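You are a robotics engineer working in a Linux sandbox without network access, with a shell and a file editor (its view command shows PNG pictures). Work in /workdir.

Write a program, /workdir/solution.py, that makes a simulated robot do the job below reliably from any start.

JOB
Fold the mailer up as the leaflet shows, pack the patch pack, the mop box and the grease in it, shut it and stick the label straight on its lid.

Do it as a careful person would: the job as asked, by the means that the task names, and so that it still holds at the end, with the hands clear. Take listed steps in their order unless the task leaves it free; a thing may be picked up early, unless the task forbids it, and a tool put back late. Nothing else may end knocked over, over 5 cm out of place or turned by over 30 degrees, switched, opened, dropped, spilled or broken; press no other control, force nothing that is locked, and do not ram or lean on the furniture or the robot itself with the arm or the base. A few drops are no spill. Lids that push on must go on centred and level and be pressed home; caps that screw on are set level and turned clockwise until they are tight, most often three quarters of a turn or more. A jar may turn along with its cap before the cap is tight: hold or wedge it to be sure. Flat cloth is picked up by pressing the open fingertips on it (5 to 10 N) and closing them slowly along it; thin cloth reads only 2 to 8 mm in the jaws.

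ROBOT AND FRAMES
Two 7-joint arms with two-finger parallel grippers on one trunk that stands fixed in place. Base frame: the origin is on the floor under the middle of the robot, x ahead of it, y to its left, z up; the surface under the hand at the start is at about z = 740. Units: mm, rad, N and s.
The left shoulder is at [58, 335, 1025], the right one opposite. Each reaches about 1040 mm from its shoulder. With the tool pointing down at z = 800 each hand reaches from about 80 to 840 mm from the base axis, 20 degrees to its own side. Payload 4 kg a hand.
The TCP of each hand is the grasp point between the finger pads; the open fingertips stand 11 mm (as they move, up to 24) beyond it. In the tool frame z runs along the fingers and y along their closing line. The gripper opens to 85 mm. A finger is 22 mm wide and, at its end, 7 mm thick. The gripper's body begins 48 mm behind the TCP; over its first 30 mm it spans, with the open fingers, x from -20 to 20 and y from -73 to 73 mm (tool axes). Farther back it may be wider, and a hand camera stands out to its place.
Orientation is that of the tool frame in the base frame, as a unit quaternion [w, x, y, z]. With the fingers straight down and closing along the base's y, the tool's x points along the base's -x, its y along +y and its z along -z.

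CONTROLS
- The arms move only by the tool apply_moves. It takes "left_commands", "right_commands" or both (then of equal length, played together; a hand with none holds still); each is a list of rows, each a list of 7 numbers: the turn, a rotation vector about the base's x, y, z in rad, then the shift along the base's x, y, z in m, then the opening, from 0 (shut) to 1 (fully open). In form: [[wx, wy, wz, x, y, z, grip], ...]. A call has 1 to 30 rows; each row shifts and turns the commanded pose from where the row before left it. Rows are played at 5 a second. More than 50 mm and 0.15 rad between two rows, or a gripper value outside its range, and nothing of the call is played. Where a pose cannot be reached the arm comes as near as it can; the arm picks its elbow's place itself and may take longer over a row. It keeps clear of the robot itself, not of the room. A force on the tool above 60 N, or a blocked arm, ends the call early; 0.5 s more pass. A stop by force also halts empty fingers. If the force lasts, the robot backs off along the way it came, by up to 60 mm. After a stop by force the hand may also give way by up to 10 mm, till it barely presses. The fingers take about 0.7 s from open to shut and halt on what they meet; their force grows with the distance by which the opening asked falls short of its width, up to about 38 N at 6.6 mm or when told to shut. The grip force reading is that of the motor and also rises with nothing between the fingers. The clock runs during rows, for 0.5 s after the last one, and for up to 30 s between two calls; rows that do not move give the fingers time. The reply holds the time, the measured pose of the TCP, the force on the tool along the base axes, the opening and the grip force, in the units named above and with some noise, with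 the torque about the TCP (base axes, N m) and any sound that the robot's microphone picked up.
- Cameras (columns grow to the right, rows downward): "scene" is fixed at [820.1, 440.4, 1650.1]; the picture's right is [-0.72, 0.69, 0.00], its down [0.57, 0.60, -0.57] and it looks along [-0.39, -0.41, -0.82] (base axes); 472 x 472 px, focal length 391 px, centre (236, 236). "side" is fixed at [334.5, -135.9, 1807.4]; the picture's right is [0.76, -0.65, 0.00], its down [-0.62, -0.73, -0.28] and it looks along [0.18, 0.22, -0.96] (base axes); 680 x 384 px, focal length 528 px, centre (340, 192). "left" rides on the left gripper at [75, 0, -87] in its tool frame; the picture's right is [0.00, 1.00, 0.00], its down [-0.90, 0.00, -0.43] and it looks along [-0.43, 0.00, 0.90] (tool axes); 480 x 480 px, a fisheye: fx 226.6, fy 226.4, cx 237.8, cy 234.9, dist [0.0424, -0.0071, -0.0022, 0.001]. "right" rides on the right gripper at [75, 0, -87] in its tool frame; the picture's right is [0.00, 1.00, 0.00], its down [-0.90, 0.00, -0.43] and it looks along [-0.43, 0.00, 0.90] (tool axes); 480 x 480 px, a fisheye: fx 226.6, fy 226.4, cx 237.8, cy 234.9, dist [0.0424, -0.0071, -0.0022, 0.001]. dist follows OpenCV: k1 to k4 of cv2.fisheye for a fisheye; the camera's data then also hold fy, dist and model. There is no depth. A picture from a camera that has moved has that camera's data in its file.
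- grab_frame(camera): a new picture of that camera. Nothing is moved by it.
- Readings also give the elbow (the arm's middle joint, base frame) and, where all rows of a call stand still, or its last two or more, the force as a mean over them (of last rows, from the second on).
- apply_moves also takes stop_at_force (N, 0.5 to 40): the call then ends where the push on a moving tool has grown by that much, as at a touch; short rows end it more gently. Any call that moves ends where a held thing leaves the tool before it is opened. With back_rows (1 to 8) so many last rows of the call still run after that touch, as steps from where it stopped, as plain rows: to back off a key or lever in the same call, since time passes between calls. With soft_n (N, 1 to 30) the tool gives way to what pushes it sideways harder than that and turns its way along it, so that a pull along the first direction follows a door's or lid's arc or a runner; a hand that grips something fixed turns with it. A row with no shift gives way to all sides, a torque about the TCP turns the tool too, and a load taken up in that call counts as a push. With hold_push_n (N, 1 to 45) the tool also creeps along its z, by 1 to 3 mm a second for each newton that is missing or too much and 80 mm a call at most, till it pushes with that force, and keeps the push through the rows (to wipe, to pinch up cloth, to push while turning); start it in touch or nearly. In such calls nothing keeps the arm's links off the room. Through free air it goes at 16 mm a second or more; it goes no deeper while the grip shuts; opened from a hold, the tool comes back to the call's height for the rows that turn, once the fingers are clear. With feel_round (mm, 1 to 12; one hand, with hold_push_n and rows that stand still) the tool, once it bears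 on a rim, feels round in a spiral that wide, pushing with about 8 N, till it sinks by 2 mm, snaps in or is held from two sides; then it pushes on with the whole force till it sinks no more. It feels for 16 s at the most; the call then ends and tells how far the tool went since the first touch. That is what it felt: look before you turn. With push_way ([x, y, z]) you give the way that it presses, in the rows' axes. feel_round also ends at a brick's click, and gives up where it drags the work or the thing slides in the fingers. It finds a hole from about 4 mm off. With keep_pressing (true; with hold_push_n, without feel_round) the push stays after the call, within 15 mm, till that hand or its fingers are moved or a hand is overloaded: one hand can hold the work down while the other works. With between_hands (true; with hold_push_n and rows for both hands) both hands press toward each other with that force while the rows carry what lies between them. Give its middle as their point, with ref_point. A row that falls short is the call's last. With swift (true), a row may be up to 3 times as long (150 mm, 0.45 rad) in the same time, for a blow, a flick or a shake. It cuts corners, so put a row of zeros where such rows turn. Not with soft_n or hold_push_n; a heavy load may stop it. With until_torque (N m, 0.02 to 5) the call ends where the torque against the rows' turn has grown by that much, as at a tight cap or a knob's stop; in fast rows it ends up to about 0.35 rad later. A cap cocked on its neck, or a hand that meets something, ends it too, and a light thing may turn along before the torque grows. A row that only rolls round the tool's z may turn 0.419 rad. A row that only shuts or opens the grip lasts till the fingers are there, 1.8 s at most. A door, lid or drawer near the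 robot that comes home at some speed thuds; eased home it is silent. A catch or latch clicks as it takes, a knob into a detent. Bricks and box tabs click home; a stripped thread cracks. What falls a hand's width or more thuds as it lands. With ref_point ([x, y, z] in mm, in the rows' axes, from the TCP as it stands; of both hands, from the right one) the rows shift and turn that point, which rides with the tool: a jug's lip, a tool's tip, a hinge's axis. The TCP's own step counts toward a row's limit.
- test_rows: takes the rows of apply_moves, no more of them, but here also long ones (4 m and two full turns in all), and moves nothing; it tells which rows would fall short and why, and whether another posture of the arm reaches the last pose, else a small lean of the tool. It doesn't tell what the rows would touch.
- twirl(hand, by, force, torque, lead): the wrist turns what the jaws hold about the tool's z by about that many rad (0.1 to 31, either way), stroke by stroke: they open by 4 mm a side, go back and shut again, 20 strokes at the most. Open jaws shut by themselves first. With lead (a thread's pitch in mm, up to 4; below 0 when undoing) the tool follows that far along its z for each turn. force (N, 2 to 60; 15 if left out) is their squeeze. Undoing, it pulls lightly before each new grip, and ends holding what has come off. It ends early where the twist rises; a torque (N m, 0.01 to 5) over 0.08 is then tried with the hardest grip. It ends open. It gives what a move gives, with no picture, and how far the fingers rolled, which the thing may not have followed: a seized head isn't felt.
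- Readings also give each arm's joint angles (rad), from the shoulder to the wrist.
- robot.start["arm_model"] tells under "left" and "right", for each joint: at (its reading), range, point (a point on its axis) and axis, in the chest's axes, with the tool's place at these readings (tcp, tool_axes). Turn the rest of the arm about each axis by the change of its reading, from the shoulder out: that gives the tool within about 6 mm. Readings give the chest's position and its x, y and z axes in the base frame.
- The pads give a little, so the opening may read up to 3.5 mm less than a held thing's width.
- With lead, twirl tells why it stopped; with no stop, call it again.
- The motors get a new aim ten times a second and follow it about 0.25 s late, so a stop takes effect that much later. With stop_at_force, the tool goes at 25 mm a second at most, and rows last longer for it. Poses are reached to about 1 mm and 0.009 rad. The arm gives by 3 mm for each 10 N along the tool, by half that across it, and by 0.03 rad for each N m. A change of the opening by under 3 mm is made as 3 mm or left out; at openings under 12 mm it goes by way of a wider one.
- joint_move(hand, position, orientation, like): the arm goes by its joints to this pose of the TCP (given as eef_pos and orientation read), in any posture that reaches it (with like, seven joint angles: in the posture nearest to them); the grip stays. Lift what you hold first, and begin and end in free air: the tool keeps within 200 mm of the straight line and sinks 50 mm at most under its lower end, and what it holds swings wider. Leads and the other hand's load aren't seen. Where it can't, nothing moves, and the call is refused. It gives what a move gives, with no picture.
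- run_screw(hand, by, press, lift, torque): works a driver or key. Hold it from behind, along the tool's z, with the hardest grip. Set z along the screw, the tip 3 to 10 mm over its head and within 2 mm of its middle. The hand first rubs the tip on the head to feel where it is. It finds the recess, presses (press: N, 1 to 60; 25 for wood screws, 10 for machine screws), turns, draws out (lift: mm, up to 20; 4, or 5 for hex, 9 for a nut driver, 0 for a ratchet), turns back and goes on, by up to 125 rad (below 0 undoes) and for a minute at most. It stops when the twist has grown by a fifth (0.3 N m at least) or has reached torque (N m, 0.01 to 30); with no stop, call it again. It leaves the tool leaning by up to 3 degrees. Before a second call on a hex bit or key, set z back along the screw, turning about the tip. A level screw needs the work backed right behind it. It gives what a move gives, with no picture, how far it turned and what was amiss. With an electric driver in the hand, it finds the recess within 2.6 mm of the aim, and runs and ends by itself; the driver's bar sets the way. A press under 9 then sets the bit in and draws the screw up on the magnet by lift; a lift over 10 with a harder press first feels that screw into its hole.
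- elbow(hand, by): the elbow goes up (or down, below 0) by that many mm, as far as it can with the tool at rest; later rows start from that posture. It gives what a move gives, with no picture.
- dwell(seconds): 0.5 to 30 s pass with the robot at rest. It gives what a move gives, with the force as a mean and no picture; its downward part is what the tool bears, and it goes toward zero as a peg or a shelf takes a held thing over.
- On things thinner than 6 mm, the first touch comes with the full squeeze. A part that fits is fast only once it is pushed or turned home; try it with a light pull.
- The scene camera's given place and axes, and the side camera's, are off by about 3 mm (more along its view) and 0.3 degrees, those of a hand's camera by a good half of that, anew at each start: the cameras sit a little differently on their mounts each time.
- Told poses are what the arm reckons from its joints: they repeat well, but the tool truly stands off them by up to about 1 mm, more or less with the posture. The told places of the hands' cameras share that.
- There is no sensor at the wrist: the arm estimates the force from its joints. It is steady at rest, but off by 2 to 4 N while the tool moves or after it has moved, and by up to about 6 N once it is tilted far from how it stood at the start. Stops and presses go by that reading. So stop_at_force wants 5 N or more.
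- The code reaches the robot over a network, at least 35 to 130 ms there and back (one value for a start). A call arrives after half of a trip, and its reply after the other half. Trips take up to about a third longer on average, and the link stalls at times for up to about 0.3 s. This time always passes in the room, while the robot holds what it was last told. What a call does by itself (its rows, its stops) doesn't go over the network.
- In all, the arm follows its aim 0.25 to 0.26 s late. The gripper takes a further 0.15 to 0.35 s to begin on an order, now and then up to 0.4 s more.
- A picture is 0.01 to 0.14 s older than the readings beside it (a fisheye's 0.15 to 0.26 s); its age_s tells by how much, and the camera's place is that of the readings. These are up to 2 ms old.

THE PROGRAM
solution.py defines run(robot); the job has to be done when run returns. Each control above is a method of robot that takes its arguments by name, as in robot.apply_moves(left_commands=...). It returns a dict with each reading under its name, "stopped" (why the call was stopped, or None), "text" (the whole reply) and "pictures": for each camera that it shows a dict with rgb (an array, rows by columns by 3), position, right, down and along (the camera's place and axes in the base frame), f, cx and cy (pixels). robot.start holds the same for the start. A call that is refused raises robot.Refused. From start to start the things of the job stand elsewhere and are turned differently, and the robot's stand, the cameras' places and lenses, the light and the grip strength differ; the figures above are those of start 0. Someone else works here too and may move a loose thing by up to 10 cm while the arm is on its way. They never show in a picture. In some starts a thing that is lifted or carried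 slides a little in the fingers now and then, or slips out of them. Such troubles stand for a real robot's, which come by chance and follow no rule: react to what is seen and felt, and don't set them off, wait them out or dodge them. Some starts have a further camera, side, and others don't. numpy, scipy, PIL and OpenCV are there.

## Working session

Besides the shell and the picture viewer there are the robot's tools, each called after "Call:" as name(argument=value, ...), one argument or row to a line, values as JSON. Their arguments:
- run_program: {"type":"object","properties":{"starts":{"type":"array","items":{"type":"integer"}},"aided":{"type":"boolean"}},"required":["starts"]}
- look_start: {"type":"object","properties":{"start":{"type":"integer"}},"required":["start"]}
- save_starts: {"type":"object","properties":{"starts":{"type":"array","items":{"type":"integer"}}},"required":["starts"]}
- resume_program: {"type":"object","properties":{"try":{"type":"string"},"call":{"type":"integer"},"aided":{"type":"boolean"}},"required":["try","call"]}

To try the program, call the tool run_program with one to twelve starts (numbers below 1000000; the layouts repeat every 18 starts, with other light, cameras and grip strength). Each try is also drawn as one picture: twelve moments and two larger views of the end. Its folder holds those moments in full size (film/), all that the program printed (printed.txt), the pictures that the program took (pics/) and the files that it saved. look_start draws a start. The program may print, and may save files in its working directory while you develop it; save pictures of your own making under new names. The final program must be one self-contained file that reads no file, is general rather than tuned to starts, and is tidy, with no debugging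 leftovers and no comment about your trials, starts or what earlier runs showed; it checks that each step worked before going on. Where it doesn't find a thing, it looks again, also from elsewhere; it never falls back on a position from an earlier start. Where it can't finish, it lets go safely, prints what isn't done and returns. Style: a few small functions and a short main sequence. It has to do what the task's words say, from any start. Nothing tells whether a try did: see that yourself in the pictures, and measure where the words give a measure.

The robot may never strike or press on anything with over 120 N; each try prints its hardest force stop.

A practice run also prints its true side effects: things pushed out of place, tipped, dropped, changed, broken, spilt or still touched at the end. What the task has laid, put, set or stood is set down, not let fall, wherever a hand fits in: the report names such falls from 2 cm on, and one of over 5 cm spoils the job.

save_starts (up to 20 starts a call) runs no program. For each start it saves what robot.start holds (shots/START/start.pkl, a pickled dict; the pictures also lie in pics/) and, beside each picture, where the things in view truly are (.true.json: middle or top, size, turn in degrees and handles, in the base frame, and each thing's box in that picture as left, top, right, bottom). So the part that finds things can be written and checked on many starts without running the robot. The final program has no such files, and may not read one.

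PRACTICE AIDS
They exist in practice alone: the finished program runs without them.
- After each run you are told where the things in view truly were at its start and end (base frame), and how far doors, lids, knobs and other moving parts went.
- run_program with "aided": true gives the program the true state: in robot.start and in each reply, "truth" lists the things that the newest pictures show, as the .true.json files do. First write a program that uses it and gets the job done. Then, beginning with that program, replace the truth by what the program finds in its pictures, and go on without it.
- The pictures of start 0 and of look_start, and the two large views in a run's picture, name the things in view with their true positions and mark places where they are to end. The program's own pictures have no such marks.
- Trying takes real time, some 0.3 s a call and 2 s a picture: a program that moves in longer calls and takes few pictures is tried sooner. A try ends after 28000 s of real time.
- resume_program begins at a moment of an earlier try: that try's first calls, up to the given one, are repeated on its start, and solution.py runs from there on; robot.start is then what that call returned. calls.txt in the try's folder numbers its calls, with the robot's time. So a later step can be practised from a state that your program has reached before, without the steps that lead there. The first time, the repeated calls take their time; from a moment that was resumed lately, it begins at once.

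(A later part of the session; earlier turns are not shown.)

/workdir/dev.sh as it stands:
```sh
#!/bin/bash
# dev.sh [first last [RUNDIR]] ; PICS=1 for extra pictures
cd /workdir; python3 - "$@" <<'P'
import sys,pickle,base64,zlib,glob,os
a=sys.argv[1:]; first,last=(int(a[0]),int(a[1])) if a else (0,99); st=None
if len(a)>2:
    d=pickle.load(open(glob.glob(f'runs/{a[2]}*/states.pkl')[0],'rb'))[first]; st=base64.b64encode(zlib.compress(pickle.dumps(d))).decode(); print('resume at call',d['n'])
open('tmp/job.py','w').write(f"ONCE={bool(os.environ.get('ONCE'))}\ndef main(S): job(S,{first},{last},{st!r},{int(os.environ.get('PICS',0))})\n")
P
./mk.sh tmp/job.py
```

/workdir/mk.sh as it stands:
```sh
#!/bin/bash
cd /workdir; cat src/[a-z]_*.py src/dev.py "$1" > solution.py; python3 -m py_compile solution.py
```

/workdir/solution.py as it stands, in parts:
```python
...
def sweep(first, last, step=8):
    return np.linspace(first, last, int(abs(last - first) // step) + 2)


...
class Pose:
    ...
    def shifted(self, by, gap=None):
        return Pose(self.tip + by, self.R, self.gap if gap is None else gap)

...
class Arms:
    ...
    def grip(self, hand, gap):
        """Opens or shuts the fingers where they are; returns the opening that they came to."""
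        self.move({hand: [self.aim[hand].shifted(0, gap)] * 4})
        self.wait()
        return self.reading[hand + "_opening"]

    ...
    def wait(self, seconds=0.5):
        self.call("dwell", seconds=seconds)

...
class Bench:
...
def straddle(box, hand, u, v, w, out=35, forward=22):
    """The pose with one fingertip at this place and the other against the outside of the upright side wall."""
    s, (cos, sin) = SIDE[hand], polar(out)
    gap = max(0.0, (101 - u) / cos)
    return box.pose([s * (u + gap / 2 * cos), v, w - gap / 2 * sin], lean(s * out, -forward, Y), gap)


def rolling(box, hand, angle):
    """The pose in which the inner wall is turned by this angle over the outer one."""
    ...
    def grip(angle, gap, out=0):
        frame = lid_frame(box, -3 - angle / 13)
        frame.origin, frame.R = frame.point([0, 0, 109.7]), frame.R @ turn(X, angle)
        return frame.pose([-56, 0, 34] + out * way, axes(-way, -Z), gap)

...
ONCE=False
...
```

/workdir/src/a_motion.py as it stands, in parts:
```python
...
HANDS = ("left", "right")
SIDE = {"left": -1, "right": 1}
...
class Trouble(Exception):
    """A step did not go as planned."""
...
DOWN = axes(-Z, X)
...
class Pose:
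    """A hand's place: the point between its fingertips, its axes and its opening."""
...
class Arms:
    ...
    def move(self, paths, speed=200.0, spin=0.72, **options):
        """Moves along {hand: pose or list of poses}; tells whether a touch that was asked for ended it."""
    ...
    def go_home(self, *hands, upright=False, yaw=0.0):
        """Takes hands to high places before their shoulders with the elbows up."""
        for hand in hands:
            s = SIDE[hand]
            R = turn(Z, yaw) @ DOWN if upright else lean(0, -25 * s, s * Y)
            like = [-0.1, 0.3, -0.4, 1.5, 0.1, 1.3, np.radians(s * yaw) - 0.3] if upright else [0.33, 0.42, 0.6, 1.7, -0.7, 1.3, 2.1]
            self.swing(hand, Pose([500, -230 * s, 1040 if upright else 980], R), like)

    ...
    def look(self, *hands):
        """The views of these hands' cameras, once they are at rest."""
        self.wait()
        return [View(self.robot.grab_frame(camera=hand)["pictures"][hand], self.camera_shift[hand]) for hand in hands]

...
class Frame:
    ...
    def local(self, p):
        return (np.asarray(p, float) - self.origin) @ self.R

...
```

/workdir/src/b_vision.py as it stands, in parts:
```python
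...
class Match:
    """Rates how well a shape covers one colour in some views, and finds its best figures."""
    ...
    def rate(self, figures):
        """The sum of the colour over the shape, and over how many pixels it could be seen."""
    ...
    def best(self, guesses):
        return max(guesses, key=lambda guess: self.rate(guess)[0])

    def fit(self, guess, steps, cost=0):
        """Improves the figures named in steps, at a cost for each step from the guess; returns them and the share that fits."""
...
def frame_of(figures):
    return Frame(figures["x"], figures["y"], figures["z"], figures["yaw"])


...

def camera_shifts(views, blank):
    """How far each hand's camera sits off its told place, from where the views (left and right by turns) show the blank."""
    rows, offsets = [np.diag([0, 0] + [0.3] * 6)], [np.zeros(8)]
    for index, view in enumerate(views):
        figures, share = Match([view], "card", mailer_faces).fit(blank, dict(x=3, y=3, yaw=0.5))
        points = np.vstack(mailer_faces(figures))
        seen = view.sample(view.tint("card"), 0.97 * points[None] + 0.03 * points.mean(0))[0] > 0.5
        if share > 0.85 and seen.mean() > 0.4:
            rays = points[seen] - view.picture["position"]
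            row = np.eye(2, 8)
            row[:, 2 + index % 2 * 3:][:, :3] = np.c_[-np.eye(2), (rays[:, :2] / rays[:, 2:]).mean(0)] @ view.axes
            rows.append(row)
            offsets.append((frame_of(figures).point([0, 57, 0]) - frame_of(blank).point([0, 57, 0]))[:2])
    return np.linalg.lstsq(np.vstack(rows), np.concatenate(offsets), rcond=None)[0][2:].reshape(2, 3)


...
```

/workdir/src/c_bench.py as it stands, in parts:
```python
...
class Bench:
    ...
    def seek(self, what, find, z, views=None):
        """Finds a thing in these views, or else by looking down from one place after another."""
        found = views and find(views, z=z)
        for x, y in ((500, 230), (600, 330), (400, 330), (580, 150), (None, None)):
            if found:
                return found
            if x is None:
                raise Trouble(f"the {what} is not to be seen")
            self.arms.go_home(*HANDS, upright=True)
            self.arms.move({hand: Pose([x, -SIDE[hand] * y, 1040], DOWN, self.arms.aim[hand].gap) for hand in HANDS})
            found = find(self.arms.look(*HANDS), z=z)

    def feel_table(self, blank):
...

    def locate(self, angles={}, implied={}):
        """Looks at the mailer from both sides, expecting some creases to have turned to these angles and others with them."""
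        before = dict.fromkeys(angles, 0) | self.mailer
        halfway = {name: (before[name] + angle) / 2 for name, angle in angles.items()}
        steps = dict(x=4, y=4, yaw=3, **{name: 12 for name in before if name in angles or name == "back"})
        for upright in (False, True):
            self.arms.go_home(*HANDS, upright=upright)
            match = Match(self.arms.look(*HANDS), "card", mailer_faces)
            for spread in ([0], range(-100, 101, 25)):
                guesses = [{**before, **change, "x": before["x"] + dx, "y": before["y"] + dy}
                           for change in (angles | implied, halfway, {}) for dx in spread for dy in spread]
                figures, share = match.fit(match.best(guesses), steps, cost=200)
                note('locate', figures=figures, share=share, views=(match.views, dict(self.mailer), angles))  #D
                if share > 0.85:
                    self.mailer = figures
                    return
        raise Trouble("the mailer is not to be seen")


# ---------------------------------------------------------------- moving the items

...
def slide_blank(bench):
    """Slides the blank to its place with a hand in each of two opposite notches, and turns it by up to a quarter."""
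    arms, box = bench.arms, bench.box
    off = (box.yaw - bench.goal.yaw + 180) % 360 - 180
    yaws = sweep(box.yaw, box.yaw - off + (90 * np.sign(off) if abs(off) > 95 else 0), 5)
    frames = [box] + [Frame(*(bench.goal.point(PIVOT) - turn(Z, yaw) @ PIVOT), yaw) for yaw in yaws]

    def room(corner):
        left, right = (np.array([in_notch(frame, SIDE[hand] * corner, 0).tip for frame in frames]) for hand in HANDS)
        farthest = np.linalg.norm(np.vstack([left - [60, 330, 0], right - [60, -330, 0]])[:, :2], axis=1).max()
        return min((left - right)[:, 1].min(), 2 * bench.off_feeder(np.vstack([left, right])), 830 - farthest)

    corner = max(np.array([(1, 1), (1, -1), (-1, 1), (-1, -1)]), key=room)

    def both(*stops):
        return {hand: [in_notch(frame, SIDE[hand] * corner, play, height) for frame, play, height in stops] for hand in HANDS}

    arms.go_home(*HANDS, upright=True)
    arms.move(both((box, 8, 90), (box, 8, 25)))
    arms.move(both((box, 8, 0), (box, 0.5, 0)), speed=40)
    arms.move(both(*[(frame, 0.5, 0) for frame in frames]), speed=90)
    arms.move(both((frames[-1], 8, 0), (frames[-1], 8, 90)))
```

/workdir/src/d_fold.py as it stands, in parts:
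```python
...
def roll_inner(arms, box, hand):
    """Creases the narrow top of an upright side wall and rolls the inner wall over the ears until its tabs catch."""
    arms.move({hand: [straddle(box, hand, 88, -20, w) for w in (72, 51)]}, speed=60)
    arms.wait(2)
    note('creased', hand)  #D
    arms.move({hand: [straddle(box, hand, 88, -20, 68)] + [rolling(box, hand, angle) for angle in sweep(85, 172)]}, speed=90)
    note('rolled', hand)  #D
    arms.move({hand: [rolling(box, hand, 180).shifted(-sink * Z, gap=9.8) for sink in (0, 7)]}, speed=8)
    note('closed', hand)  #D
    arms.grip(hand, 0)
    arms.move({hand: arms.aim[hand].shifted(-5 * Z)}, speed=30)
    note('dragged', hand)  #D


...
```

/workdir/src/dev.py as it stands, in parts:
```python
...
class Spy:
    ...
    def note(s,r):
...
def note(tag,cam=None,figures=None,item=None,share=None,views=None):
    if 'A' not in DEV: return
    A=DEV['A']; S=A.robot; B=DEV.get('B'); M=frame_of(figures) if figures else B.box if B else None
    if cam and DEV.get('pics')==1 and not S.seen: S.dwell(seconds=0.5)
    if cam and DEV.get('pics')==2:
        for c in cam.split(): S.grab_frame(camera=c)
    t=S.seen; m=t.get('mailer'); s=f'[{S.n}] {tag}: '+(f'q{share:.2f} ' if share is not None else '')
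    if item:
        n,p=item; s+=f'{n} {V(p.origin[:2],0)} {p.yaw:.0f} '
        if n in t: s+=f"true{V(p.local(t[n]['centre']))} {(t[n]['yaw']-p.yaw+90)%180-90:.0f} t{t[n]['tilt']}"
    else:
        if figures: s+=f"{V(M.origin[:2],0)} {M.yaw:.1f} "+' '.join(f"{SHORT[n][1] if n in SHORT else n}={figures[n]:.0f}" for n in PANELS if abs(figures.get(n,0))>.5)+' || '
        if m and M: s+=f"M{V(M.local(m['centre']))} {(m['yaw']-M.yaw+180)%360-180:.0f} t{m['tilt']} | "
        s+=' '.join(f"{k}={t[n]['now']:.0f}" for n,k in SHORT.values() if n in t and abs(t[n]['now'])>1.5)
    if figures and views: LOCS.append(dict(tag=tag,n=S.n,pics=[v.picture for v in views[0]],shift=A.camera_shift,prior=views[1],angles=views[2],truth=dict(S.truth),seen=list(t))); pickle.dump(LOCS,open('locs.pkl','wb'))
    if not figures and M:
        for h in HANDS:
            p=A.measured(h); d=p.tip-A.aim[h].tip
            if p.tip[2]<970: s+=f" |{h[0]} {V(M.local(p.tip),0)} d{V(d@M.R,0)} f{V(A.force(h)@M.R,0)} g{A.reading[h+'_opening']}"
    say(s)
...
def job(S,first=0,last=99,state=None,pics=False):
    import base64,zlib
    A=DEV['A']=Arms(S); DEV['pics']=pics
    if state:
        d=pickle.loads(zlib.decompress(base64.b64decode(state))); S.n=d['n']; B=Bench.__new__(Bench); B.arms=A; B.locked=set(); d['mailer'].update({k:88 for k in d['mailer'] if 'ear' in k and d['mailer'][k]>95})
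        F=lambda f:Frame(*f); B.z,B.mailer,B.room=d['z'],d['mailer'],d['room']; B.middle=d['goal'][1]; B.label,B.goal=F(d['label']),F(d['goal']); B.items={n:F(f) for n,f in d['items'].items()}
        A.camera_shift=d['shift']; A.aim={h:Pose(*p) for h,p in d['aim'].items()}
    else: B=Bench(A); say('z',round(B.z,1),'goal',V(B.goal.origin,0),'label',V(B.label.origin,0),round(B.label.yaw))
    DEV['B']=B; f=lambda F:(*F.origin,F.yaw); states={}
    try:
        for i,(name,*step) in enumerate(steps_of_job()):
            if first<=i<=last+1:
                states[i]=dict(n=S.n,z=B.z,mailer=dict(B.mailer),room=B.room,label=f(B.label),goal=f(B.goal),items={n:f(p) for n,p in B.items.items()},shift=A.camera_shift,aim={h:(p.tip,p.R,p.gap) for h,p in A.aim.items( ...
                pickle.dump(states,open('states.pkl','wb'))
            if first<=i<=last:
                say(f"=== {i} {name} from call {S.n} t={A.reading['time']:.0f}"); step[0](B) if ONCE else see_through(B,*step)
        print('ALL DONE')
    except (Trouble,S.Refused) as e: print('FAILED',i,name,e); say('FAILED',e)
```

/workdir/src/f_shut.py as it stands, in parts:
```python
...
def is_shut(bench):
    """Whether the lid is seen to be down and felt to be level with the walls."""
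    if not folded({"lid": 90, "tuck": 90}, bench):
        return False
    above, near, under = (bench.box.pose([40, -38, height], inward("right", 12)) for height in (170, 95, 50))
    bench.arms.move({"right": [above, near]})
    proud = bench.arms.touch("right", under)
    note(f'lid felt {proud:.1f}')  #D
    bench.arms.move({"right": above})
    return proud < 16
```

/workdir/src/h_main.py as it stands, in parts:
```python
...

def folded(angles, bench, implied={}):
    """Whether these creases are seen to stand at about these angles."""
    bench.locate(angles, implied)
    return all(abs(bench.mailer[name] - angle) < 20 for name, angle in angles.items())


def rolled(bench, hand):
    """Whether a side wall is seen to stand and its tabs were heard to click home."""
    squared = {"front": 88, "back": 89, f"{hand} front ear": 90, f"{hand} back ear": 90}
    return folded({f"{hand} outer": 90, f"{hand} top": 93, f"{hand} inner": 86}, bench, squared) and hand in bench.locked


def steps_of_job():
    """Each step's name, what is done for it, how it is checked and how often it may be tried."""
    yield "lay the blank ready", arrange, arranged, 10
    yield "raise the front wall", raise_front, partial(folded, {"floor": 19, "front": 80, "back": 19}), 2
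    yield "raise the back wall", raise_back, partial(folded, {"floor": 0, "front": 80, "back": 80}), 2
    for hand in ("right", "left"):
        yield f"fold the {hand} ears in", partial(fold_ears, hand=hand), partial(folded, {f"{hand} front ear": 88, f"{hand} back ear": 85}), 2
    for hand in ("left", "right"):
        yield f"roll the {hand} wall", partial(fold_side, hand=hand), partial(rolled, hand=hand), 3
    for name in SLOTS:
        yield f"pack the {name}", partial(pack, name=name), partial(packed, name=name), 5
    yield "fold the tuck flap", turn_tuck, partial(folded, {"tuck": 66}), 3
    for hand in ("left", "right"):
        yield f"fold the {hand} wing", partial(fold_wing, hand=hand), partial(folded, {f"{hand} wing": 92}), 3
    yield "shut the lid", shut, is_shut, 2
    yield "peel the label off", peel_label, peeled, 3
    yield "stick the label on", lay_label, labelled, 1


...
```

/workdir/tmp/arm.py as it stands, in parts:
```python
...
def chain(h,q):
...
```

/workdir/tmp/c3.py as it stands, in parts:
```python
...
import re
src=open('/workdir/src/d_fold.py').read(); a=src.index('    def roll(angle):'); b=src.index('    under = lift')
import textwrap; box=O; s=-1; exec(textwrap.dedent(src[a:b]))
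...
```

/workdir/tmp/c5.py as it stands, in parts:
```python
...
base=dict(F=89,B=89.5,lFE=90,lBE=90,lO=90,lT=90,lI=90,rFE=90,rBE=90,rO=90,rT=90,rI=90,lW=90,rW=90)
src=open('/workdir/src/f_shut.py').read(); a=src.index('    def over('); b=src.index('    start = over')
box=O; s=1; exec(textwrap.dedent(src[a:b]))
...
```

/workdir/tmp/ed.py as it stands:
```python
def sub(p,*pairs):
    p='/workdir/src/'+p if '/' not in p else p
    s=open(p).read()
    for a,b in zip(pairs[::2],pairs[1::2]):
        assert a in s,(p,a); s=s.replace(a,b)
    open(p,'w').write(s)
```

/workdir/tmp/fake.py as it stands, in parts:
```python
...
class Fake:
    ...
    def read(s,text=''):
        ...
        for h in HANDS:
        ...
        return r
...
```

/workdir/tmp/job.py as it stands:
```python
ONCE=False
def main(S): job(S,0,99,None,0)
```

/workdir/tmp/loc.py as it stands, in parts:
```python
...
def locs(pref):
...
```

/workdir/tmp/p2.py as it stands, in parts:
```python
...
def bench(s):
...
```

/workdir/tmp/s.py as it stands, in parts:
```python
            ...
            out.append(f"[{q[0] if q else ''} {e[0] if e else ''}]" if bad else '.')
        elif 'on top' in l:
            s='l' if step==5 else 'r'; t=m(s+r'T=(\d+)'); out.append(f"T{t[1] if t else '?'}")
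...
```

```bash
cd /workdir/tmp && python3 - <<'P'
from ed import sub
sub('b_vision.py','''def camera_shifts(views, blank):''','''def has_angles(figures, angles):
    return all(abs(figures[name] - angle) < 20 for name, angle in angles.items())


def fit_mailer(views, before, angles, implied, spread):
    """The mailer's figures and the share that fits, where some creases may have turned to these angles and others with them."""
    match, place = Match(views, "card", mailer_faces), dict(x=4, y=4, yaw=3, back=12)
    before = dict.fromkeys([*angles, "back"], 0) | before
    halfway = {name: (before[name] + angle) / 2 for name, angle in angles.items()}
    fitted = []
    for change in (angles | implied, halfway, {})[:3 if angles else 1]:
        guess = match.best([before | change | dict(x=before["x"] + dx, y=before["y"] + dy) for dx in spread for dy in spread])
        fitted.append(match.fit(guess, place | dict.fromkeys(angles, 12), cost=200))
    figures, share = max(fitted, key=lambda fit: match.rate(fit[0])[0] - 20 * sum(abs(fit[0][name] - angles[name]) for name in angles))
    return match.fit(figures | angles | implied, place, cost=200) if has_angles(figures, angles) else (figures, share)


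def camera_shifts(views, blank):''')
s=open('/workdir/src/c_bench.py').read()
a=s.index('    def locate('); b=s.index('# ---------------------------------------------------------------- moving the items')
s=s[:a]+'''    def locate(self, angles=(), implied=()):
        """Looks at the mailer from both sides; tells whether the creases named have turned to these angles."""
        for upright in (False, True):
            self.arms.go_home(*HANDS, upright=upright)
            views = self.arms.look(*HANDS)
            for spread in ([0], range(-100, 101, 25)):
                figures, share = fit_mailer(views, self.mailer, dict(angles), dict(implied), spread)
                note('locate', figures=figures, share=share, views=(views, dict(self.mailer), dict(angles), dict(implied)))  #D
                if share > 0.85:
                    if abs(figures["x"] - self.mailer["x"]) < 4.5 and abs(figures["yaw"] - self.mailer["yaw"]) < 1.5:
                        figures.update(x=self.mailer["x"], yaw=self.mailer["yaw"])
                    self.mailer = figures
                    return has_angles(figures, dict(angles))
        raise Trouble("the mailer is not to be seen")


'''+s[b:]
open('/workdir/src/c_bench.py','w').write(s)
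sub('c_bench.py','''        found = views and find(views, z=z)
        for x, y in ((500, 230), (600, 330), (400, 330), (580, 150), (None, None)):
            if found:
                return found
            if x is None:
                raise Trouble(f"the {what} is not to be seen")
            self.arms.go_home(*HANDS, upright=True)
            self.arms.move({hand: Pose([x, -SIDE[hand] * y, 1040], DOWN, self.arms.aim[hand].gap) for hand in HANDS})
            found = find(self.arms.look(*HANDS), z=z)
''','''        for some in itertools.chain([views] if views else [], self.look_round()):
            if found := find(some, z=z):
                return found
        raise Trouble(f"the {what} is not to be seen")

    def look_round(self):
        for x, y in ((500, 230), (600, 330), (400, 330), (580, 150)):
            self.arms.go_home(*HANDS, upright=True)
            self.arms.move({hand: Pose([x, -SIDE[hand] * y, 1040], DOWN, self.arms.aim[hand].gap) for hand in HANDS})
            yield self.arms.look(*HANDS)
''','"""Finds a thing in these views, or else by looking down from one place after another."""','"""Finds a thing in these views, or else by looking down from one place after another."""',
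'''    arms.move(both((box, 8, 0), (box, 0.5, 0)), speed=40)
    arms.move(both(*[(frame, 0.5, 0) for frame in frames]), speed=90)
    arms.move(both((frames[-1], 8, 0), (frames[-1], 8, 90)))''','''    arms.move(both((box, 8, -2), (box, 0.5, -2)), speed=40)
    note('in notches')  #D
    arms.move(both(*[(frame, 0.5, -2) for frame in frames]), speed=90)
    note('slid')  #D
    arms.move(both((frames[-1], 8, 0), (frames[-1], 8, 90)))''')
sub('h_main.py','''def folded(angles, bench, implied={}):
    """Whether these creases are seen to stand at about these angles."""
    bench.locate(angles, implied)
    return all(abs(bench.mailer[name] - angle) < 20 for name, angle in angles.items())
''','''def seen(angles, implied=()):
    """A check that creases stand at about these angles, which brings the implied ones with it."""
    return lambda bench: bench.locate(angles, implied)
''','return folded({f"{hand} outer": 90, f"{hand} top": 93, f"{hand} inner": 86}, bench, squared)','return bench.locate({f"{hand} outer": 90, f"{hand} top": 93, f"{hand} inner": 86}, squared)',
'partial(folded, {"floor": 19, "front": 80, "back": 19})','seen({"floor": 19, "front": 80, "back": 19})',
'partial(folded, {"floor": 0, "front": 80, "back": 80})','seen({"back": 83}, {"floor": 0, "front": 80, "left wing": 10})',
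'partial(folded, {f"{hand} front ear": 88, f"{hand} back ear": 85})','seen({f"{hand} front ear": 88, f"{hand} back ear": 85})',
'partial(folded, {"tuck": 66})','seen({"tuck": 66}, {"left wing": 0})','partial(folded, {f"{hand} wing": 92})','seen({f"{hand} wing": 92})')
sub('f_shut.py','if not folded({"lid": 90, "tuck": 90}, bench):','if not bench.locate({"lid": 90, "tuck": 90}):')
sub('dev.py','angles=views[2],','angles=views[2],implied=views[3],')
P
cat > v12.py <<'P'
from loc import *
run=None; last=None
for L in locs(sys.argv[1]):
    if L['run']!=run: run=L['run']; cur={}; print(); print(run,end=' ')
    if L['n']==last: continue
    last=L['n']
    a=dict(L['angles']); imp=L.get('implied',{})
    if 'implied' not in L:
      for h in HANDS:
        if f'{h} outer' in a: imp={"front": 88, "back": 89, f"{h} front ear": 90, f"{h} back ear": 90}
      if a.get('floor')==0: a={'back':83}; imp={'floor':0,'left wing':10,'front':80}
      if list(a)==['tuck']: imp={'left wing':0}
    pr={k:L['prior'][k] for k in('x','y','z','yaw')}; t0=time.time()
    f,q=fit_mailer(L['V'],cur|pr,a,imp,[0]); cur=f; m=L['truth']['mailer']; e=frame_of(f).local(m['centre'])
    print(f"| {L['n']} q{q:.2f} {'' if has_angles(f,a) else [round(f[n]) for n in a]} {e[0]:.0f},{e[1]:.0f}",end=' ')
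P
python3 v12.py 051
```

```text
051_start36 | 97 q0.98  2,1 | 122 q0.94  1,0 | 143 q0.97  2,-2 | 166 q0.96  1,-2 | 196 q0.98 [50, 46, 43] 1,-2 | 224 q0.98 [52, 70, 64] 2,-2 | 251 q0.99  1,-3 | 256 q0.99  2,-3 
051_start37 | 104 q0.98  0,3 | 129 q0.98  0,1 | 150 q0.98  1,-0 | 171 q0.98  1,0 
051_start38 | 79 q0.97  -1,3 | 104 q0.94  -1,1 | 125 q0.97  -2,-1 | 148 q0.97  -2,-1 | 178 q0.98  -1,-1 | 207 q0.96  -1,1 | 235 q0.97  -1,-1 | 267 q0.96  -1,-0 | 294 q0.96  -1,-1 | 316 q0.95  -1,-3 | 334 q0.95  -2,-2 | 352 q0.95  -1,-3 | 369 q0.96  -2,-1 | 437 q0.95  -2,-2 
051_start40 | 70 q0.98  0,3 | 95 q0.97  -1,0 | 116 q0.97  -0,-1 | 139 q0.97  -1,-2 | 168 q0.98  -0,-1 | 196 q0.98  -1,0 | 224 q0.98  -1,0 
051_start41 | 71 q1.00  0,2 | 96 q0.98  0,0 | 117 q0.99  -1,-0 | 138 q0.99  0,-1 | 161 q0.99  0,-1 | 191 q0.99  -0,-3 | 219 q0.99  0,-2 | 247 q1.00  -0,-2 
```

```bash
cd /workdir && python3 - <<'P'
import sys; sys.path.insert(0,'tmp')
from ed import sub
sub('dev.py',"d['mailer'].update({k:88 for k in d['mailer'] if 'ear' in k and d['mailer'][k]>95})","d['mailer'].update(dict(floor=0,front=80) if first>2 and abs(d['mailer'].get('floor',0))>.5 else {})")
P
PICS=1 ONCE=1 ./dev.sh 5 5 051_start36
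```

```text
resume at call 166
```

Call:
resume_program(
  try="051_start36",
  call=166,
  aided=true,
)

```text
start 36: the program ran to its end; ended at 429 s after 32 calls; force stops 0; side effects: none; picture: runs/052_start36/film.png
truly, at the start (base frame, mm): mailer middle [537.0, 48.0, 741.0], turned -53.0 degrees; patch pack middle [417.0, 320.0, 749.0], turned 112.0 degrees; mailer inside top [540.0, 51.0, 743.0], turned -53.0 degrees; mop box middle [633.0, 349.0, 748.0], turned 144.0 degrees; grease middle [414.0, -311.0, 750.0], turned -138.0 degrees; label middle [647.0, -322.0, 816.0], turned -62.0 degrees; mailer left back ear middle [531.0, 195.0, 741.0], turned to 0.0 degrees (shut 90.0, open 0.0); mailer left lid wing middle [607.0, 237.0, 741.0], turned to 0.0 degrees (shut 90.0, open 0.0); mailer right front ear middle [542.0, -98.0, 741.0], turned to -0.0 degrees (shut 90.0, open 0.0); mailer left wall top middle [440.0, 176.0, 741.0], turned to 0.0 degrees (shut 90.0, open 0.0); mailer left inner wall middle [421.0, 201.0, 741.0], turned to 0.0 degrees (shut 90.0, open 0.0); mailer left outer wall middle [460.0, 150.0, 741.0], turned to -0.0 degrees (shut 90.0, open 0.0); mailer right outer wall middle [614.0, -53.0, 741.0], turned to -0.0 degrees (shut 90.0, open 0.0); mailer right wall top middle [633.0, -79.0, 741.0], turned to 0.0 degrees (shut 90.0, open 0.0); mailer right inner wall middle [653.0, -105.0, 741.0], turned to 0.0 degrees (shut 90.0, open 0.0); mailer back wall middle [605.0, 100.0, 741.0], turned to -0.0 degrees (shut 90.0, open 0.0)
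truly, at the end (base frame, mm): mailer middle [555.0, 57.0, 741.0], turned -90.0 degrees; patch pack middle [421.0, 326.0, 749.0], turned -180.0 degrees; mailer inside top [559.0, 57.0, 743.0], turned -90.0 degrees; mop box middle [633.0, 349.0, 748.0], turned 144.0 degrees; grease middle [414.0, -311.0, 750.0], turned -138.0 degrees; label middle [647.0, -322.0, 816.0], turned -62.0 degrees; mailer left lid wing middle [617.0, 164.0, 855.0], turned to 10.1 degrees (shut 90.0, open 0.0); mailer left wall top middle [556.0, 191.0, 790.0], turned to 43.5 degrees (shut 90.0, open 0.0); mailer left inner wall middle [556.0, 164.0, 804.0], turned to 64.3 degrees (shut 90.0, open 0.0); mailer right lid wing middle [620.0, -52.0, 855.0], turned to 0.2 degrees (shut 90.0, open 0.0); mailer left outer wall middle [556.0, 173.0, 764.0], turned to 51.3 degrees (shut 90.0, open 0.0); mailer right inner wall middle [555.0, -135.0, 742.0], turned to 0.4 degrees (shut 90.0, open 0.0); mailer left front ear middle [519.0, 154.0, 773.0], turned to 85.0 degrees (shut 90.0, open 0.0); mailer left back ear middle [589.0, 154.0, 771.0], turned to 83.8 degrees (shut 90.0, open 0.0); mailer right wall top middle [555.0, -103.0, 742.0], turned to -0.0 degrees (shut 90.0, open 0.0); mailer right front ear middle [519.0, -40.0, 773.0], turned to 85.4 degrees (shut 90.0, open 0.0)
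truly, parts that move: mailer left back ear turns from 90 (shut) to 0 (open) degrees: 0 at the start, -27.1 to 147.6 on the way, 83.8 at the end; mailer left lid wing turns from 90 (shut) to 0 (open) degrees: 0 at the start, 0 to 12.7 on the way, 10.1 at the end; mailer right front ear turns from 90 (shut) to 0 (open) degrees: -0 at the start, -2 to 149.4 on the way, 85.4 at the end; mailer left wall top turns from 90 (shut) to 0 (open) degrees: 0 at the start, 0 to 91.4 on the way, 43.5 at the end; mailer left inner wall turns from 90 (shut) to 0 (open) degrees: 0 at the start, 0 to 109.9 on the way, 64.3 at the end; mailer left outer wall turns from 90 (shut) to 0 (open) degrees: -0 at the start, -0.1 to 90.3 on the way, 51.3 at the end; mailer right outer wall turns from 90 (shut) to 0 (open) degrees: -0 at the start, -0 to 9.3 on the way, 0.5 at the end; mailer right wall top turns from 90 (shut) to 0 (open) degrees: 0 at the start, -0.5 to 0 on the way, -0 at the end
ALL DONE
```

```bash
cd /workdir && cat > tmp/r.sh <<'P'
#!/bin/bash
grep -E "creased|rolled|closed|dragged|on top|pressed|click|x[0-9]|Interr" /workdir/runs/$1*/notes.txt | sed -E 's/ F=[0-9]+//; s/ B=[0-9]+//; s/ [lr][FB]E=[0-9]+//g; s/ [lr]W=[0-9]+//; s/ t0 \|//; s/ \|r \(1[0-9],-5.*//; s/\|l \(-1[0-9],-5[^|]*//' | cut -c1-170
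P
chmod +x tmp/r.sh; tmp/r.sh 052
```

```text
[178] creased: M(2.6,5.0,0.5) -1 lO=90 lT=91 lI=26 |l (-93,-19,54) d(2,1,8) f(-0,-4,10) g18.0
[180] rolled: M(-0.4,3.0,1.5) 0 lO=89 lT=85 lI=81 |l (-90,-11,21) d(2,-1,2) f(5,-4,2) g20.4
[182] closed: M(-0.4,4.0,0.5) -1 lO=90 lT=70 lI=108 |l (-94,-9,19) d(1,1,5) f(2,-4,7) g11.2
[186] dragged: M(0.6,4.0,0.5) -1 lO=90 lT=70 lI=110 |l (-95,-9,18) d(0,1,9) f(1,-7,16) g9.2
[188] on top: M(-0.4,1.0,0.5) 0 lO=52 lT=50 lI=64 |l (-95,4,72) d(0,0,1) f(1,-1,-0) g0.0
[191] pressed: M(-0.4,2.0,0.5) 0 lO=54 lT=42 lI=78 |l (-91,5,65) d(4,1,-6) f(2,-14,43) g0.0
```

```bash
cd /workdir && cat > tmp/exp.sh <<'P'
#!/bin/bash
# exp.sh FILE step RUN : dev build of one step with overrides from FILE
cd /workdir; PICS=1 ONCE=1 ./dev.sh $2 $2 $3; cat $1 >> solution.py; python3 -m py_compile solution.py
P
chmod +x tmp/exp.sh; cat > tmp/x1.py <<'P'

def roll_inner(arms, box, hand):
    arms.move({hand: [straddle(box, hand, 88, -20, w) for w in (72, 51)]}, speed=60)
    arms.wait(2)
    note('creased', hand)
    arms.move({hand: [straddle(box, hand, 88, -20, 68)] + [rolling(box, hand, angle) for angle in sweep(85, 172)]}, speed=90)
    note('rolled', hand)
    for sink in (0,4,8,12,16):
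        arms.move({hand: rolling(box, hand, 180).shifted(-sink * Z, gap=9.8)}, speed=8)
        note(f'x{sink}', hand)
    arms.grip(hand, 0)
    for sink in (4,8):
        arms.move({hand: arms.aim[hand].shifted(-4 * Z)}, speed=30)
        note('dragged', hand)
P
tmp/exp.sh tmp/x1.py 5 051_start36
```

```text
resume at call 166
```

Call:
resume_program(
  try="051_start36",
  call=166,
  aided=true,
)

```text
start 36: the program ran to its end; ended at 438 s after 42 calls; force stops 0; side effects: none; picture: runs/053_start36/film.png
truly, at the start (base frame, mm): mailer middle [537.0, 48.0, 741.0], turned -53.0 degrees; patch pack middle [417.0, 320.0, 749.0], turned 112.0 degrees; mailer inside top [540.0, 51.0, 743.0], turned -53.0 degrees; mop box middle [633.0, 349.0, 748.0], turned 144.0 degrees; grease middle [414.0, -311.0, 750.0], turned -138.0 degrees; label middle [647.0, -322.0, 816.0], turned -62.0 degrees; mailer left back ear middle [531.0, 195.0, 741.0], turned to 0.0 degrees (shut 90.0, open 0.0); mailer left lid wing middle [607.0, 237.0, 741.0], turned to 0.0 degrees (shut 90.0, open 0.0); mailer right front ear middle [542.0, -98.0, 741.0], turned to -0.0 degrees (shut 90.0, open 0.0); mailer left wall top middle [440.0, 176.0, 741.0], turned to 0.0 degrees (shut 90.0, open 0.0); mailer left inner wall middle [421.0, 201.0, 741.0], turned to 0.0 degrees (shut 90.0, open 0.0); mailer left outer wall middle [460.0, 150.0, 741.0], turned to -0.0 degrees (shut 90.0, open 0.0); mailer right outer wall middle [614.0, -53.0, 741.0], turned to -0.0 degrees (shut 90.0, open 0.0); mailer right wall top middle [633.0, -79.0, 741.0], turned to 0.0 degrees (shut 90.0, open 0.0); mailer right inner wall middle [653.0, -105.0, 741.0], turned to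 0.0 degrees (shut 90.0, open 0.0); mailer back wall middle [605.0, 100.0, 741.0], turned to -0.0 degrees (shut 90.0, open 0.0)
truly, at the end (base frame, mm): mailer middle [555.0, 56.0, 741.0], turned -90.0 degrees; patch pack middle [421.0, 326.0, 749.0], turned -180.0 degrees; mailer inside top [559.0, 56.0, 743.0], turned -90.0 degrees; mop box middle [633.0, 349.0, 748.0], turned 144.0 degrees; grease middle [414.0, -311.0, 750.0], turned -138.0 degrees; label middle [647.0, -322.0, 816.0], turned -62.0 degrees; mailer left lid wing middle [611.0, 164.0, 855.0], turned to 10.1 degrees (shut 90.0, open 0.0); mailer right lid wing middle [615.0, -52.0, 855.0], turned to 0.2 degrees (shut 90.0, open 0.0); mailer left wall top middle [555.0, 151.0, 800.0], turned to 89.4 degrees (shut 90.0, open 0.0); mailer right inner wall middle [555.0, -135.0, 743.0], turned to 0.4 degrees (shut 90.0, open 0.0); mailer left outer wall middle [555.0, 155.0, 771.0], turned to 89.5 degrees (shut 90.0, open 0.0); mailer left front ear middle [522.0, 151.0, 770.0], turned to 89.5 degrees (shut 90.0, open 0.0); mailer left inner wall middle [555.0, 148.0, 771.0], turned to 89.9 degrees (shut 90.0, open 0.0); mailer right wall top middle [555.0, -104.0, 742.0], turned to -0.0 degrees (shut 90.0, open 0.0); mailer left back ear middle [587.0, 151.0, 770.0], turned to 89.5 degrees (shut 90.0, open 0.0); mailer right front ear middle [522.0, -41.0, 770.0], turned to 85.4 degrees (shut 90.0, open 0.0)
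truly, parts that move: mailer left back ear turns from 90 (shut) to 0 (open) degrees: 0 at the start, 0 to 90.6 on the way, 89.5 at the end; mailer left lid wing turns from 90 (shut) to 0 (open) degrees: 0 at the start, 0 to 10.2 on the way, 10.1 at the end; mailer right front ear turns from 90 (shut) to 0 (open) degrees: -0 at the start, -0 to 85.5 on the way, 85.4 at the end; mailer left wall top turns from 90 (shut) to 0 (open) degrees: 0 at the start, 0 to 91.4 on the way, 89.4 at the end; mailer left inner wall turns from 90 (shut) to 0 (open) degrees: 0 at the start, 0 to 103.4 on the way, 89.9 at the end; mailer left outer wall turns from 90 (shut) to 0 (open) degrees: -0 at the start, -0 to 90.5 on the way, 89.5 at the end; mailer right outer wall turns from 90 (shut) to 0 (open) degrees: -0 at the start, -0 to 9.5 on the way, 0.6 at the end; mailer right wall top turns from 90 (shut) to 0 (open) degrees: 0 at the start, 0 to 0 on the way, -0 at the end
ALL DONE
```

```bash
cd /workdir && tmp/r.sh 053
```

```text
[178] creased: M(2.6,5.0,0.5) -1 lO=89 lT=91 lI=34 |l (-94,-20,54) d(1,0,7) f(0,-4,11) g17.2
[180] rolled: M(0.6,4.0,1.5) 0 t1 | lO=89 lT=76 lI=94 |l (-91,-11,18) d(2,-1,-1) f(3,-3,-3) g18.0
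[183] x0: M(-0.4,3.0,1.5) 0 lO=90 lT=77 lI=103 |l (-96,-10,21) d(-0,-0,0) f(1,-0,0) g10.4
[185] x4: M(-0.4,3.0,1.5) 0 lO=90 lT=80 lI=100 |l (-96,-10,17) d(-0,-0,0) f(2,-2,1) g10.4
   [186] heard: click, click
[187] x8: M(-0.4,3.0,1.5) 0 lO=90 lT=81 lI=99 |l (-96,-10,13) d(-0,-0,1) f(2,-1,1) g10.4
[189] x12: M(-0.4,3.0,1.5) 0 lO=90 lT=83 lI=98 |l (-96,-10,9) d(-0,-0,0) f(4,-1,4) g10.4
[191] x16: M(-0.4,3.0,0.5) 0 lO=90 lT=82 lI=98 |l (-95,-9,7) d(0,1,3) f(2,-3,7) g10.4
[195] dragged: M(-0.4,3.0,0.5) 0 lO=90 lT=83 lI=98 |l (-95,-9,7) d(0,1,7) f(2,-6,16) g9.2
[197] dragged: M(-0.4,3.0,1.5) 0 lO=90 lT=83 lI=98 |l (-95,-9,7) d(0,1,11) f(2,-7,20) g9.2
[199] on top: M(-0.4,3.0,1.5) 0 lO=90 lT=82 lI=97 |l (-96,4,71) d(-1,0,0) f(2,-2,0) g0.0
[201] pressed: M(-0.4,3.0,1.5) 0 lO=90 lT=90 lI=90 |l (-95,5,65) d(1,1,-6) f(1,-11,32) g0.0
```

```bash
cd /workdir && python3 - <<'P'
import sys; sys.path.insert(0,'tmp')
from ed import sub
sub('d_fold.py','''    arms.move({hand: [rolling(box, hand, 180).shifted(-sink * Z, gap=9.8) for sink in (0, 7)]}, speed=8)
    note('closed', hand)  #D
    arms.grip(hand, 0)
    arms.move({hand: arms.aim[hand].shifted(-5 * Z)}, speed=30)
    note('dragged', hand)  #D
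''','''

def rub_tabs_in(arms, box, hand):
    """Strokes a rolled inner wall down between lightly shut fingers, and squeezes it flat, until its tabs click."""
    high = rolling(box, hand, 180)
    for stroke in range(4):
        if stroke:
            arms.grip(hand, 14)
            arms.move({hand: high.shifted(0, gap=14)}, speed=30)
        arms.move({hand: [high.shifted(-sink * Z, gap=9.8) for sink in (0, 0, 0, 11)]}, speed=8)
        note('closed', hand)  #D
        if arms.clicks:
            return
        arms.grip(hand, 0)
        note('dragged', hand)  #D
''','''        roll_inner(arms, box, hand)
''','''        roll_inner(arms, box, hand)
        rub_tabs_in(arms, box, hand)
''','and rolls the inner wall over the ears until its tabs catch.','and rolls the inner wall over the ears.')
P
PICS=1 ONCE=1 ./dev.sh 5 6 051_start36
```

```text
resume at call 166
```

Call:
resume_program(
  try="051_start36",
  call=166,
  aided=true,
)

```text
start 36: the program ran to its end; ended at 508 s after 77 calls; force stops 0; side effects: none; picture: runs/054_start36/film.png
truly, at the start (base frame, mm): mailer middle [537.0, 48.0, 741.0], turned -53.0 degrees; patch pack middle [417.0, 320.0, 749.0], turned 112.0 degrees; mailer inside top [540.0, 51.0, 743.0], turned -53.0 degrees; mop box middle [633.0, 349.0, 748.0], turned 144.0 degrees; grease middle [414.0, -311.0, 750.0], turned -138.0 degrees; label middle [647.0, -322.0, 816.0], turned -62.0 degrees; mailer left back ear middle [531.0, 195.0, 741.0], turned to 0.0 degrees (shut 90.0, open 0.0); mailer left lid wing middle [607.0, 237.0, 741.0], turned to 0.0 degrees (shut 90.0, open 0.0); mailer right front ear middle [542.0, -98.0, 741.0], turned to -0.0 degrees (shut 90.0, open 0.0); mailer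 left wall top middle [440.0, 176.0, 741.0], turned to 0.0 degrees (shut 90.0, open 0.0); mailer left inner wall middle [421.0, 201.0, 741.0], turned to 0.0 degrees (shut 90.0, open 0.0); mailer left outer wall middle [460.0, 150.0, 741.0], turned to -0.0 degrees (shut 90.0, open 0.0); mailer right outer wall middle [614.0, -53.0, 741.0], turned to -0.0 degrees (shut 90.0, open 0.0); mailer right wall top middle [633.0, -79.0, 741.0], turned to 0.0 degrees (shut 90.0, open 0.0); mailer right inner wall middle [653.0, -105.0, 741.0], turned to 0.0 degrees (shut 90.0, open 0.0); mailer back wall middle [605.0, 100.0, 741.0], turned to -0.0 degrees (shut 90.0, open 0.0)
truly, at the end (base frame, mm): mailer middle [552.0, 57.0, 741.0], turned -90.0 degrees; patch pack middle [421.0, 326.0, 749.0], turned -180.0 degrees; mailer inside top [556.0, 57.0, 743.0], turned -90.0 degrees; mop box middle [633.0, 349.0, 748.0], turned 144.0 degrees; grease middle [414.0, -311.0, 750.0], turned -138.0 degrees; label middle [647.0, -322.0, 816.0], turned -62.0 degrees; mailer right lid wing middle [610.0, -52.0, 855.0], turned to 0.2 degrees (shut 90.0, open 0.0); mailer right wall top middle [552.0, -38.0, 799.0], turned to 92.7 degrees (shut 90.0, open 0.0); mailer left lid wing middle [606.0, 165.0, 855.0], turned to 10.0 degrees (shut 90.0, open 0.0); mailer right outer wall middle [552.0, -42.0, 771.0], turned to 89.5 degrees (shut 90.0, open 0.0); mailer right inner wall middle [552.0, -35.0, 771.0], turned to 86.6 degrees (shut 90.0, open 0.0); mailer right front ear middle [520.0, -38.0, 770.0], turned to 89.5 degrees (shut 90.0, open 0.0); mailer right back ear middle [584.0, -38.0, 769.0], turned to 89.5 degrees (shut 90.0, open 0.0); mailer left wall top middle [553.0,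 152.0, 799.0], turned to 92.7 degrees (shut 90.0, open 0.0); mailer tuck flap middle [610.0, 57.0, 935.0], turned to 0.1 degrees (shut 90.0, open 0.0); mailer lid middle [610.0, 57.0, 854.0], turned to 0.4 degrees (shut 90.0, open 0.0)
truly, parts that move: mailer left back ear turns from 90 (shut) to 0 (open) degrees: 0 at the start, 0 to 90.2 on the way, 89.5 at the end; mailer left lid wing turns from 90 (shut) to 0 (open) degrees: 0 at the start, 0 to 10.2 on the way, 10 at the end; mailer right front ear turns from 90 (shut) to 0 (open) degrees: -0 at the start, -0 to 90.1 on the way, 89.5 at the end; mailer left wall top turns from 90 (shut) to 0 (open) degrees: 0 at the start, 0 to 94.4 on the way, 92.7 at the end; mailer left inner wall turns from 90 (shut) to 0 (open) degrees: 0 at the start, 0 to 109.6 on the way, 86.6 at the end; mailer left outer wall turns from 90 (shut) to 0 (open) degrees: -0 at the start, -0 to 90.4 on the way, 89.5 at the end; mailer right outer wall turns from 90 (shut) to 0 (open) degrees: -0 at the start, -0 to 90.5 on the way, 89.5 at the end; mailer right wall top turns from 90 (shut) to 0 (open) degrees: 0 at the start, 0 to 98.5 on the way, 92.7 at the end
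ALL DONE
```

```bash
cd /workdir && tmp/r.sh 054
```

```text
[178] creased: M(2.6,4.0,0.5) -1 lO=90 lT=94 lI=21 |l (-93,-19,54) d(1,1,8) f(0,-6,12) g16.8
[180] rolled: M(0.6,4.0,0.5) -1 lO=89 lT=76 lI=95 |l (-91,-10,19) d(2,-0,-0) f(5,-4,-0) g18.4
[182] closed: M(-0.4,3.0,0.5) 0 lO=90 lT=70 lI=108 |l (-94,-9,16) d(1,1,6) f(3,-4,10) g11.2
[184] dragged: M(-0.4,3.0,0.5) 0 lO=90 lT=71 lI=110 |l (-95,-9,14) d(0,1,5) f(3,-4,9) g9.2
[189] closed: M(-0.4,1.0,1.5) 0 lO=90 lT=80 lI=100 |l (-95,-9,10) d(0,1,0) f(1,-1,1) g10.4
[191] dragged: M(-0.4,1.0,0.5) 0 lO=90 lT=80 lI=101 |l (-96,-9,9) d(-0,1,-0) f(2,-0,4) g9.2
   [195] heard: click, click
[196] closed: M(-0.4,1.0,1.5) 0 lO=90 lT=82 lI=97 |l (-95,-10,9) d(0,-0,-0) f(1,-0,0) g10.4
[198] on top: M(-0.4,1.0,1.5) 0 lO=90 lT=82 lI=97 |l (-95,4,71) d(0,0,-0) f(3,0,1) g0.0
[200] pressed: M(-0.4,1.0,0.5) 0 lO=90 lT=94 lI=87 |l (-94,4,65) d(1,-0,-6) f(1,-9,31) g0.0
[221] creased: M(0.6,1.0,0.5) 0 lO=90 lT=93 lI=86 rO=90 rT=98 rI=8 |r (95,-19,54) d(0,1,7) f(2,-1,10) g18.4
[223] rolled: M(1.6,2.0,2.5) 1 t1 | lO=90 lT=93 lI=86 rO=89 rT=84 rI=82 |r (92,-11,19) d(-1,-1,0) f(-1,-0,-0) g20.4
[225] closed: M(0.6,2.0,0.5) 1 lO=90 lT=93 lI=86 rO=90 rT=70 rI=105 |r (95,-9,19) d(-1,1,9) f(2,-5,14) g13.2
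[227] dragged: M(0.6,2.0,0.5) 1 lO=90 lT=93 lI=86 rO=90 rT=72 rI=108 |r (96,-8,17) d(1,2,8) f(3,-3,13) g9.6
   [231] heard: click, click
[232] closed: M(1.6,-0.0,1.5) 0 lO=90 lT=93 lI=86 rO=90 rT=82 rI=98 |r (96,-9,12) d(1,1,2) f(2,2,4) g9.6
[234] on top: M(1.6,-0.0,2.5) 0 t2 | lT=93 lI=87 rO=90 rT=82 rI=97 |r (97,5,71) d(1,1,-0) f(-1,2,-1) g0.0
[236] pressed: M(1.6,-0.0,0.5) 0 lT=93 lI=87 rO=90 rT=94 rI=86 |r (95,6,64) d(-2,2,-7) f(4,-6,31) g0.0
```

```bash
cd /workdir && python3 - <<'P'
import sys; sys.path.insert(0,'tmp')
from ed import sub
sub('d_fold.py','''    arms.grip(hand, 0)
    note('wall gripped')  #D
''','''    if not 1.2 < arms.grip(hand, 0) < 7:
        raise Trouble("the front wall is not between the fingers")
    note('wall gripped')  #D
''')
s=open('tmp/s.py').read()
s=s.replace("elif 'on top' in l:","elif 'closed' in l: out.append('r')\n        elif 'XX' in l:")
open('tmp/s.py','w').write(s)
P
./dev.sh
```

```text
(no output)
```

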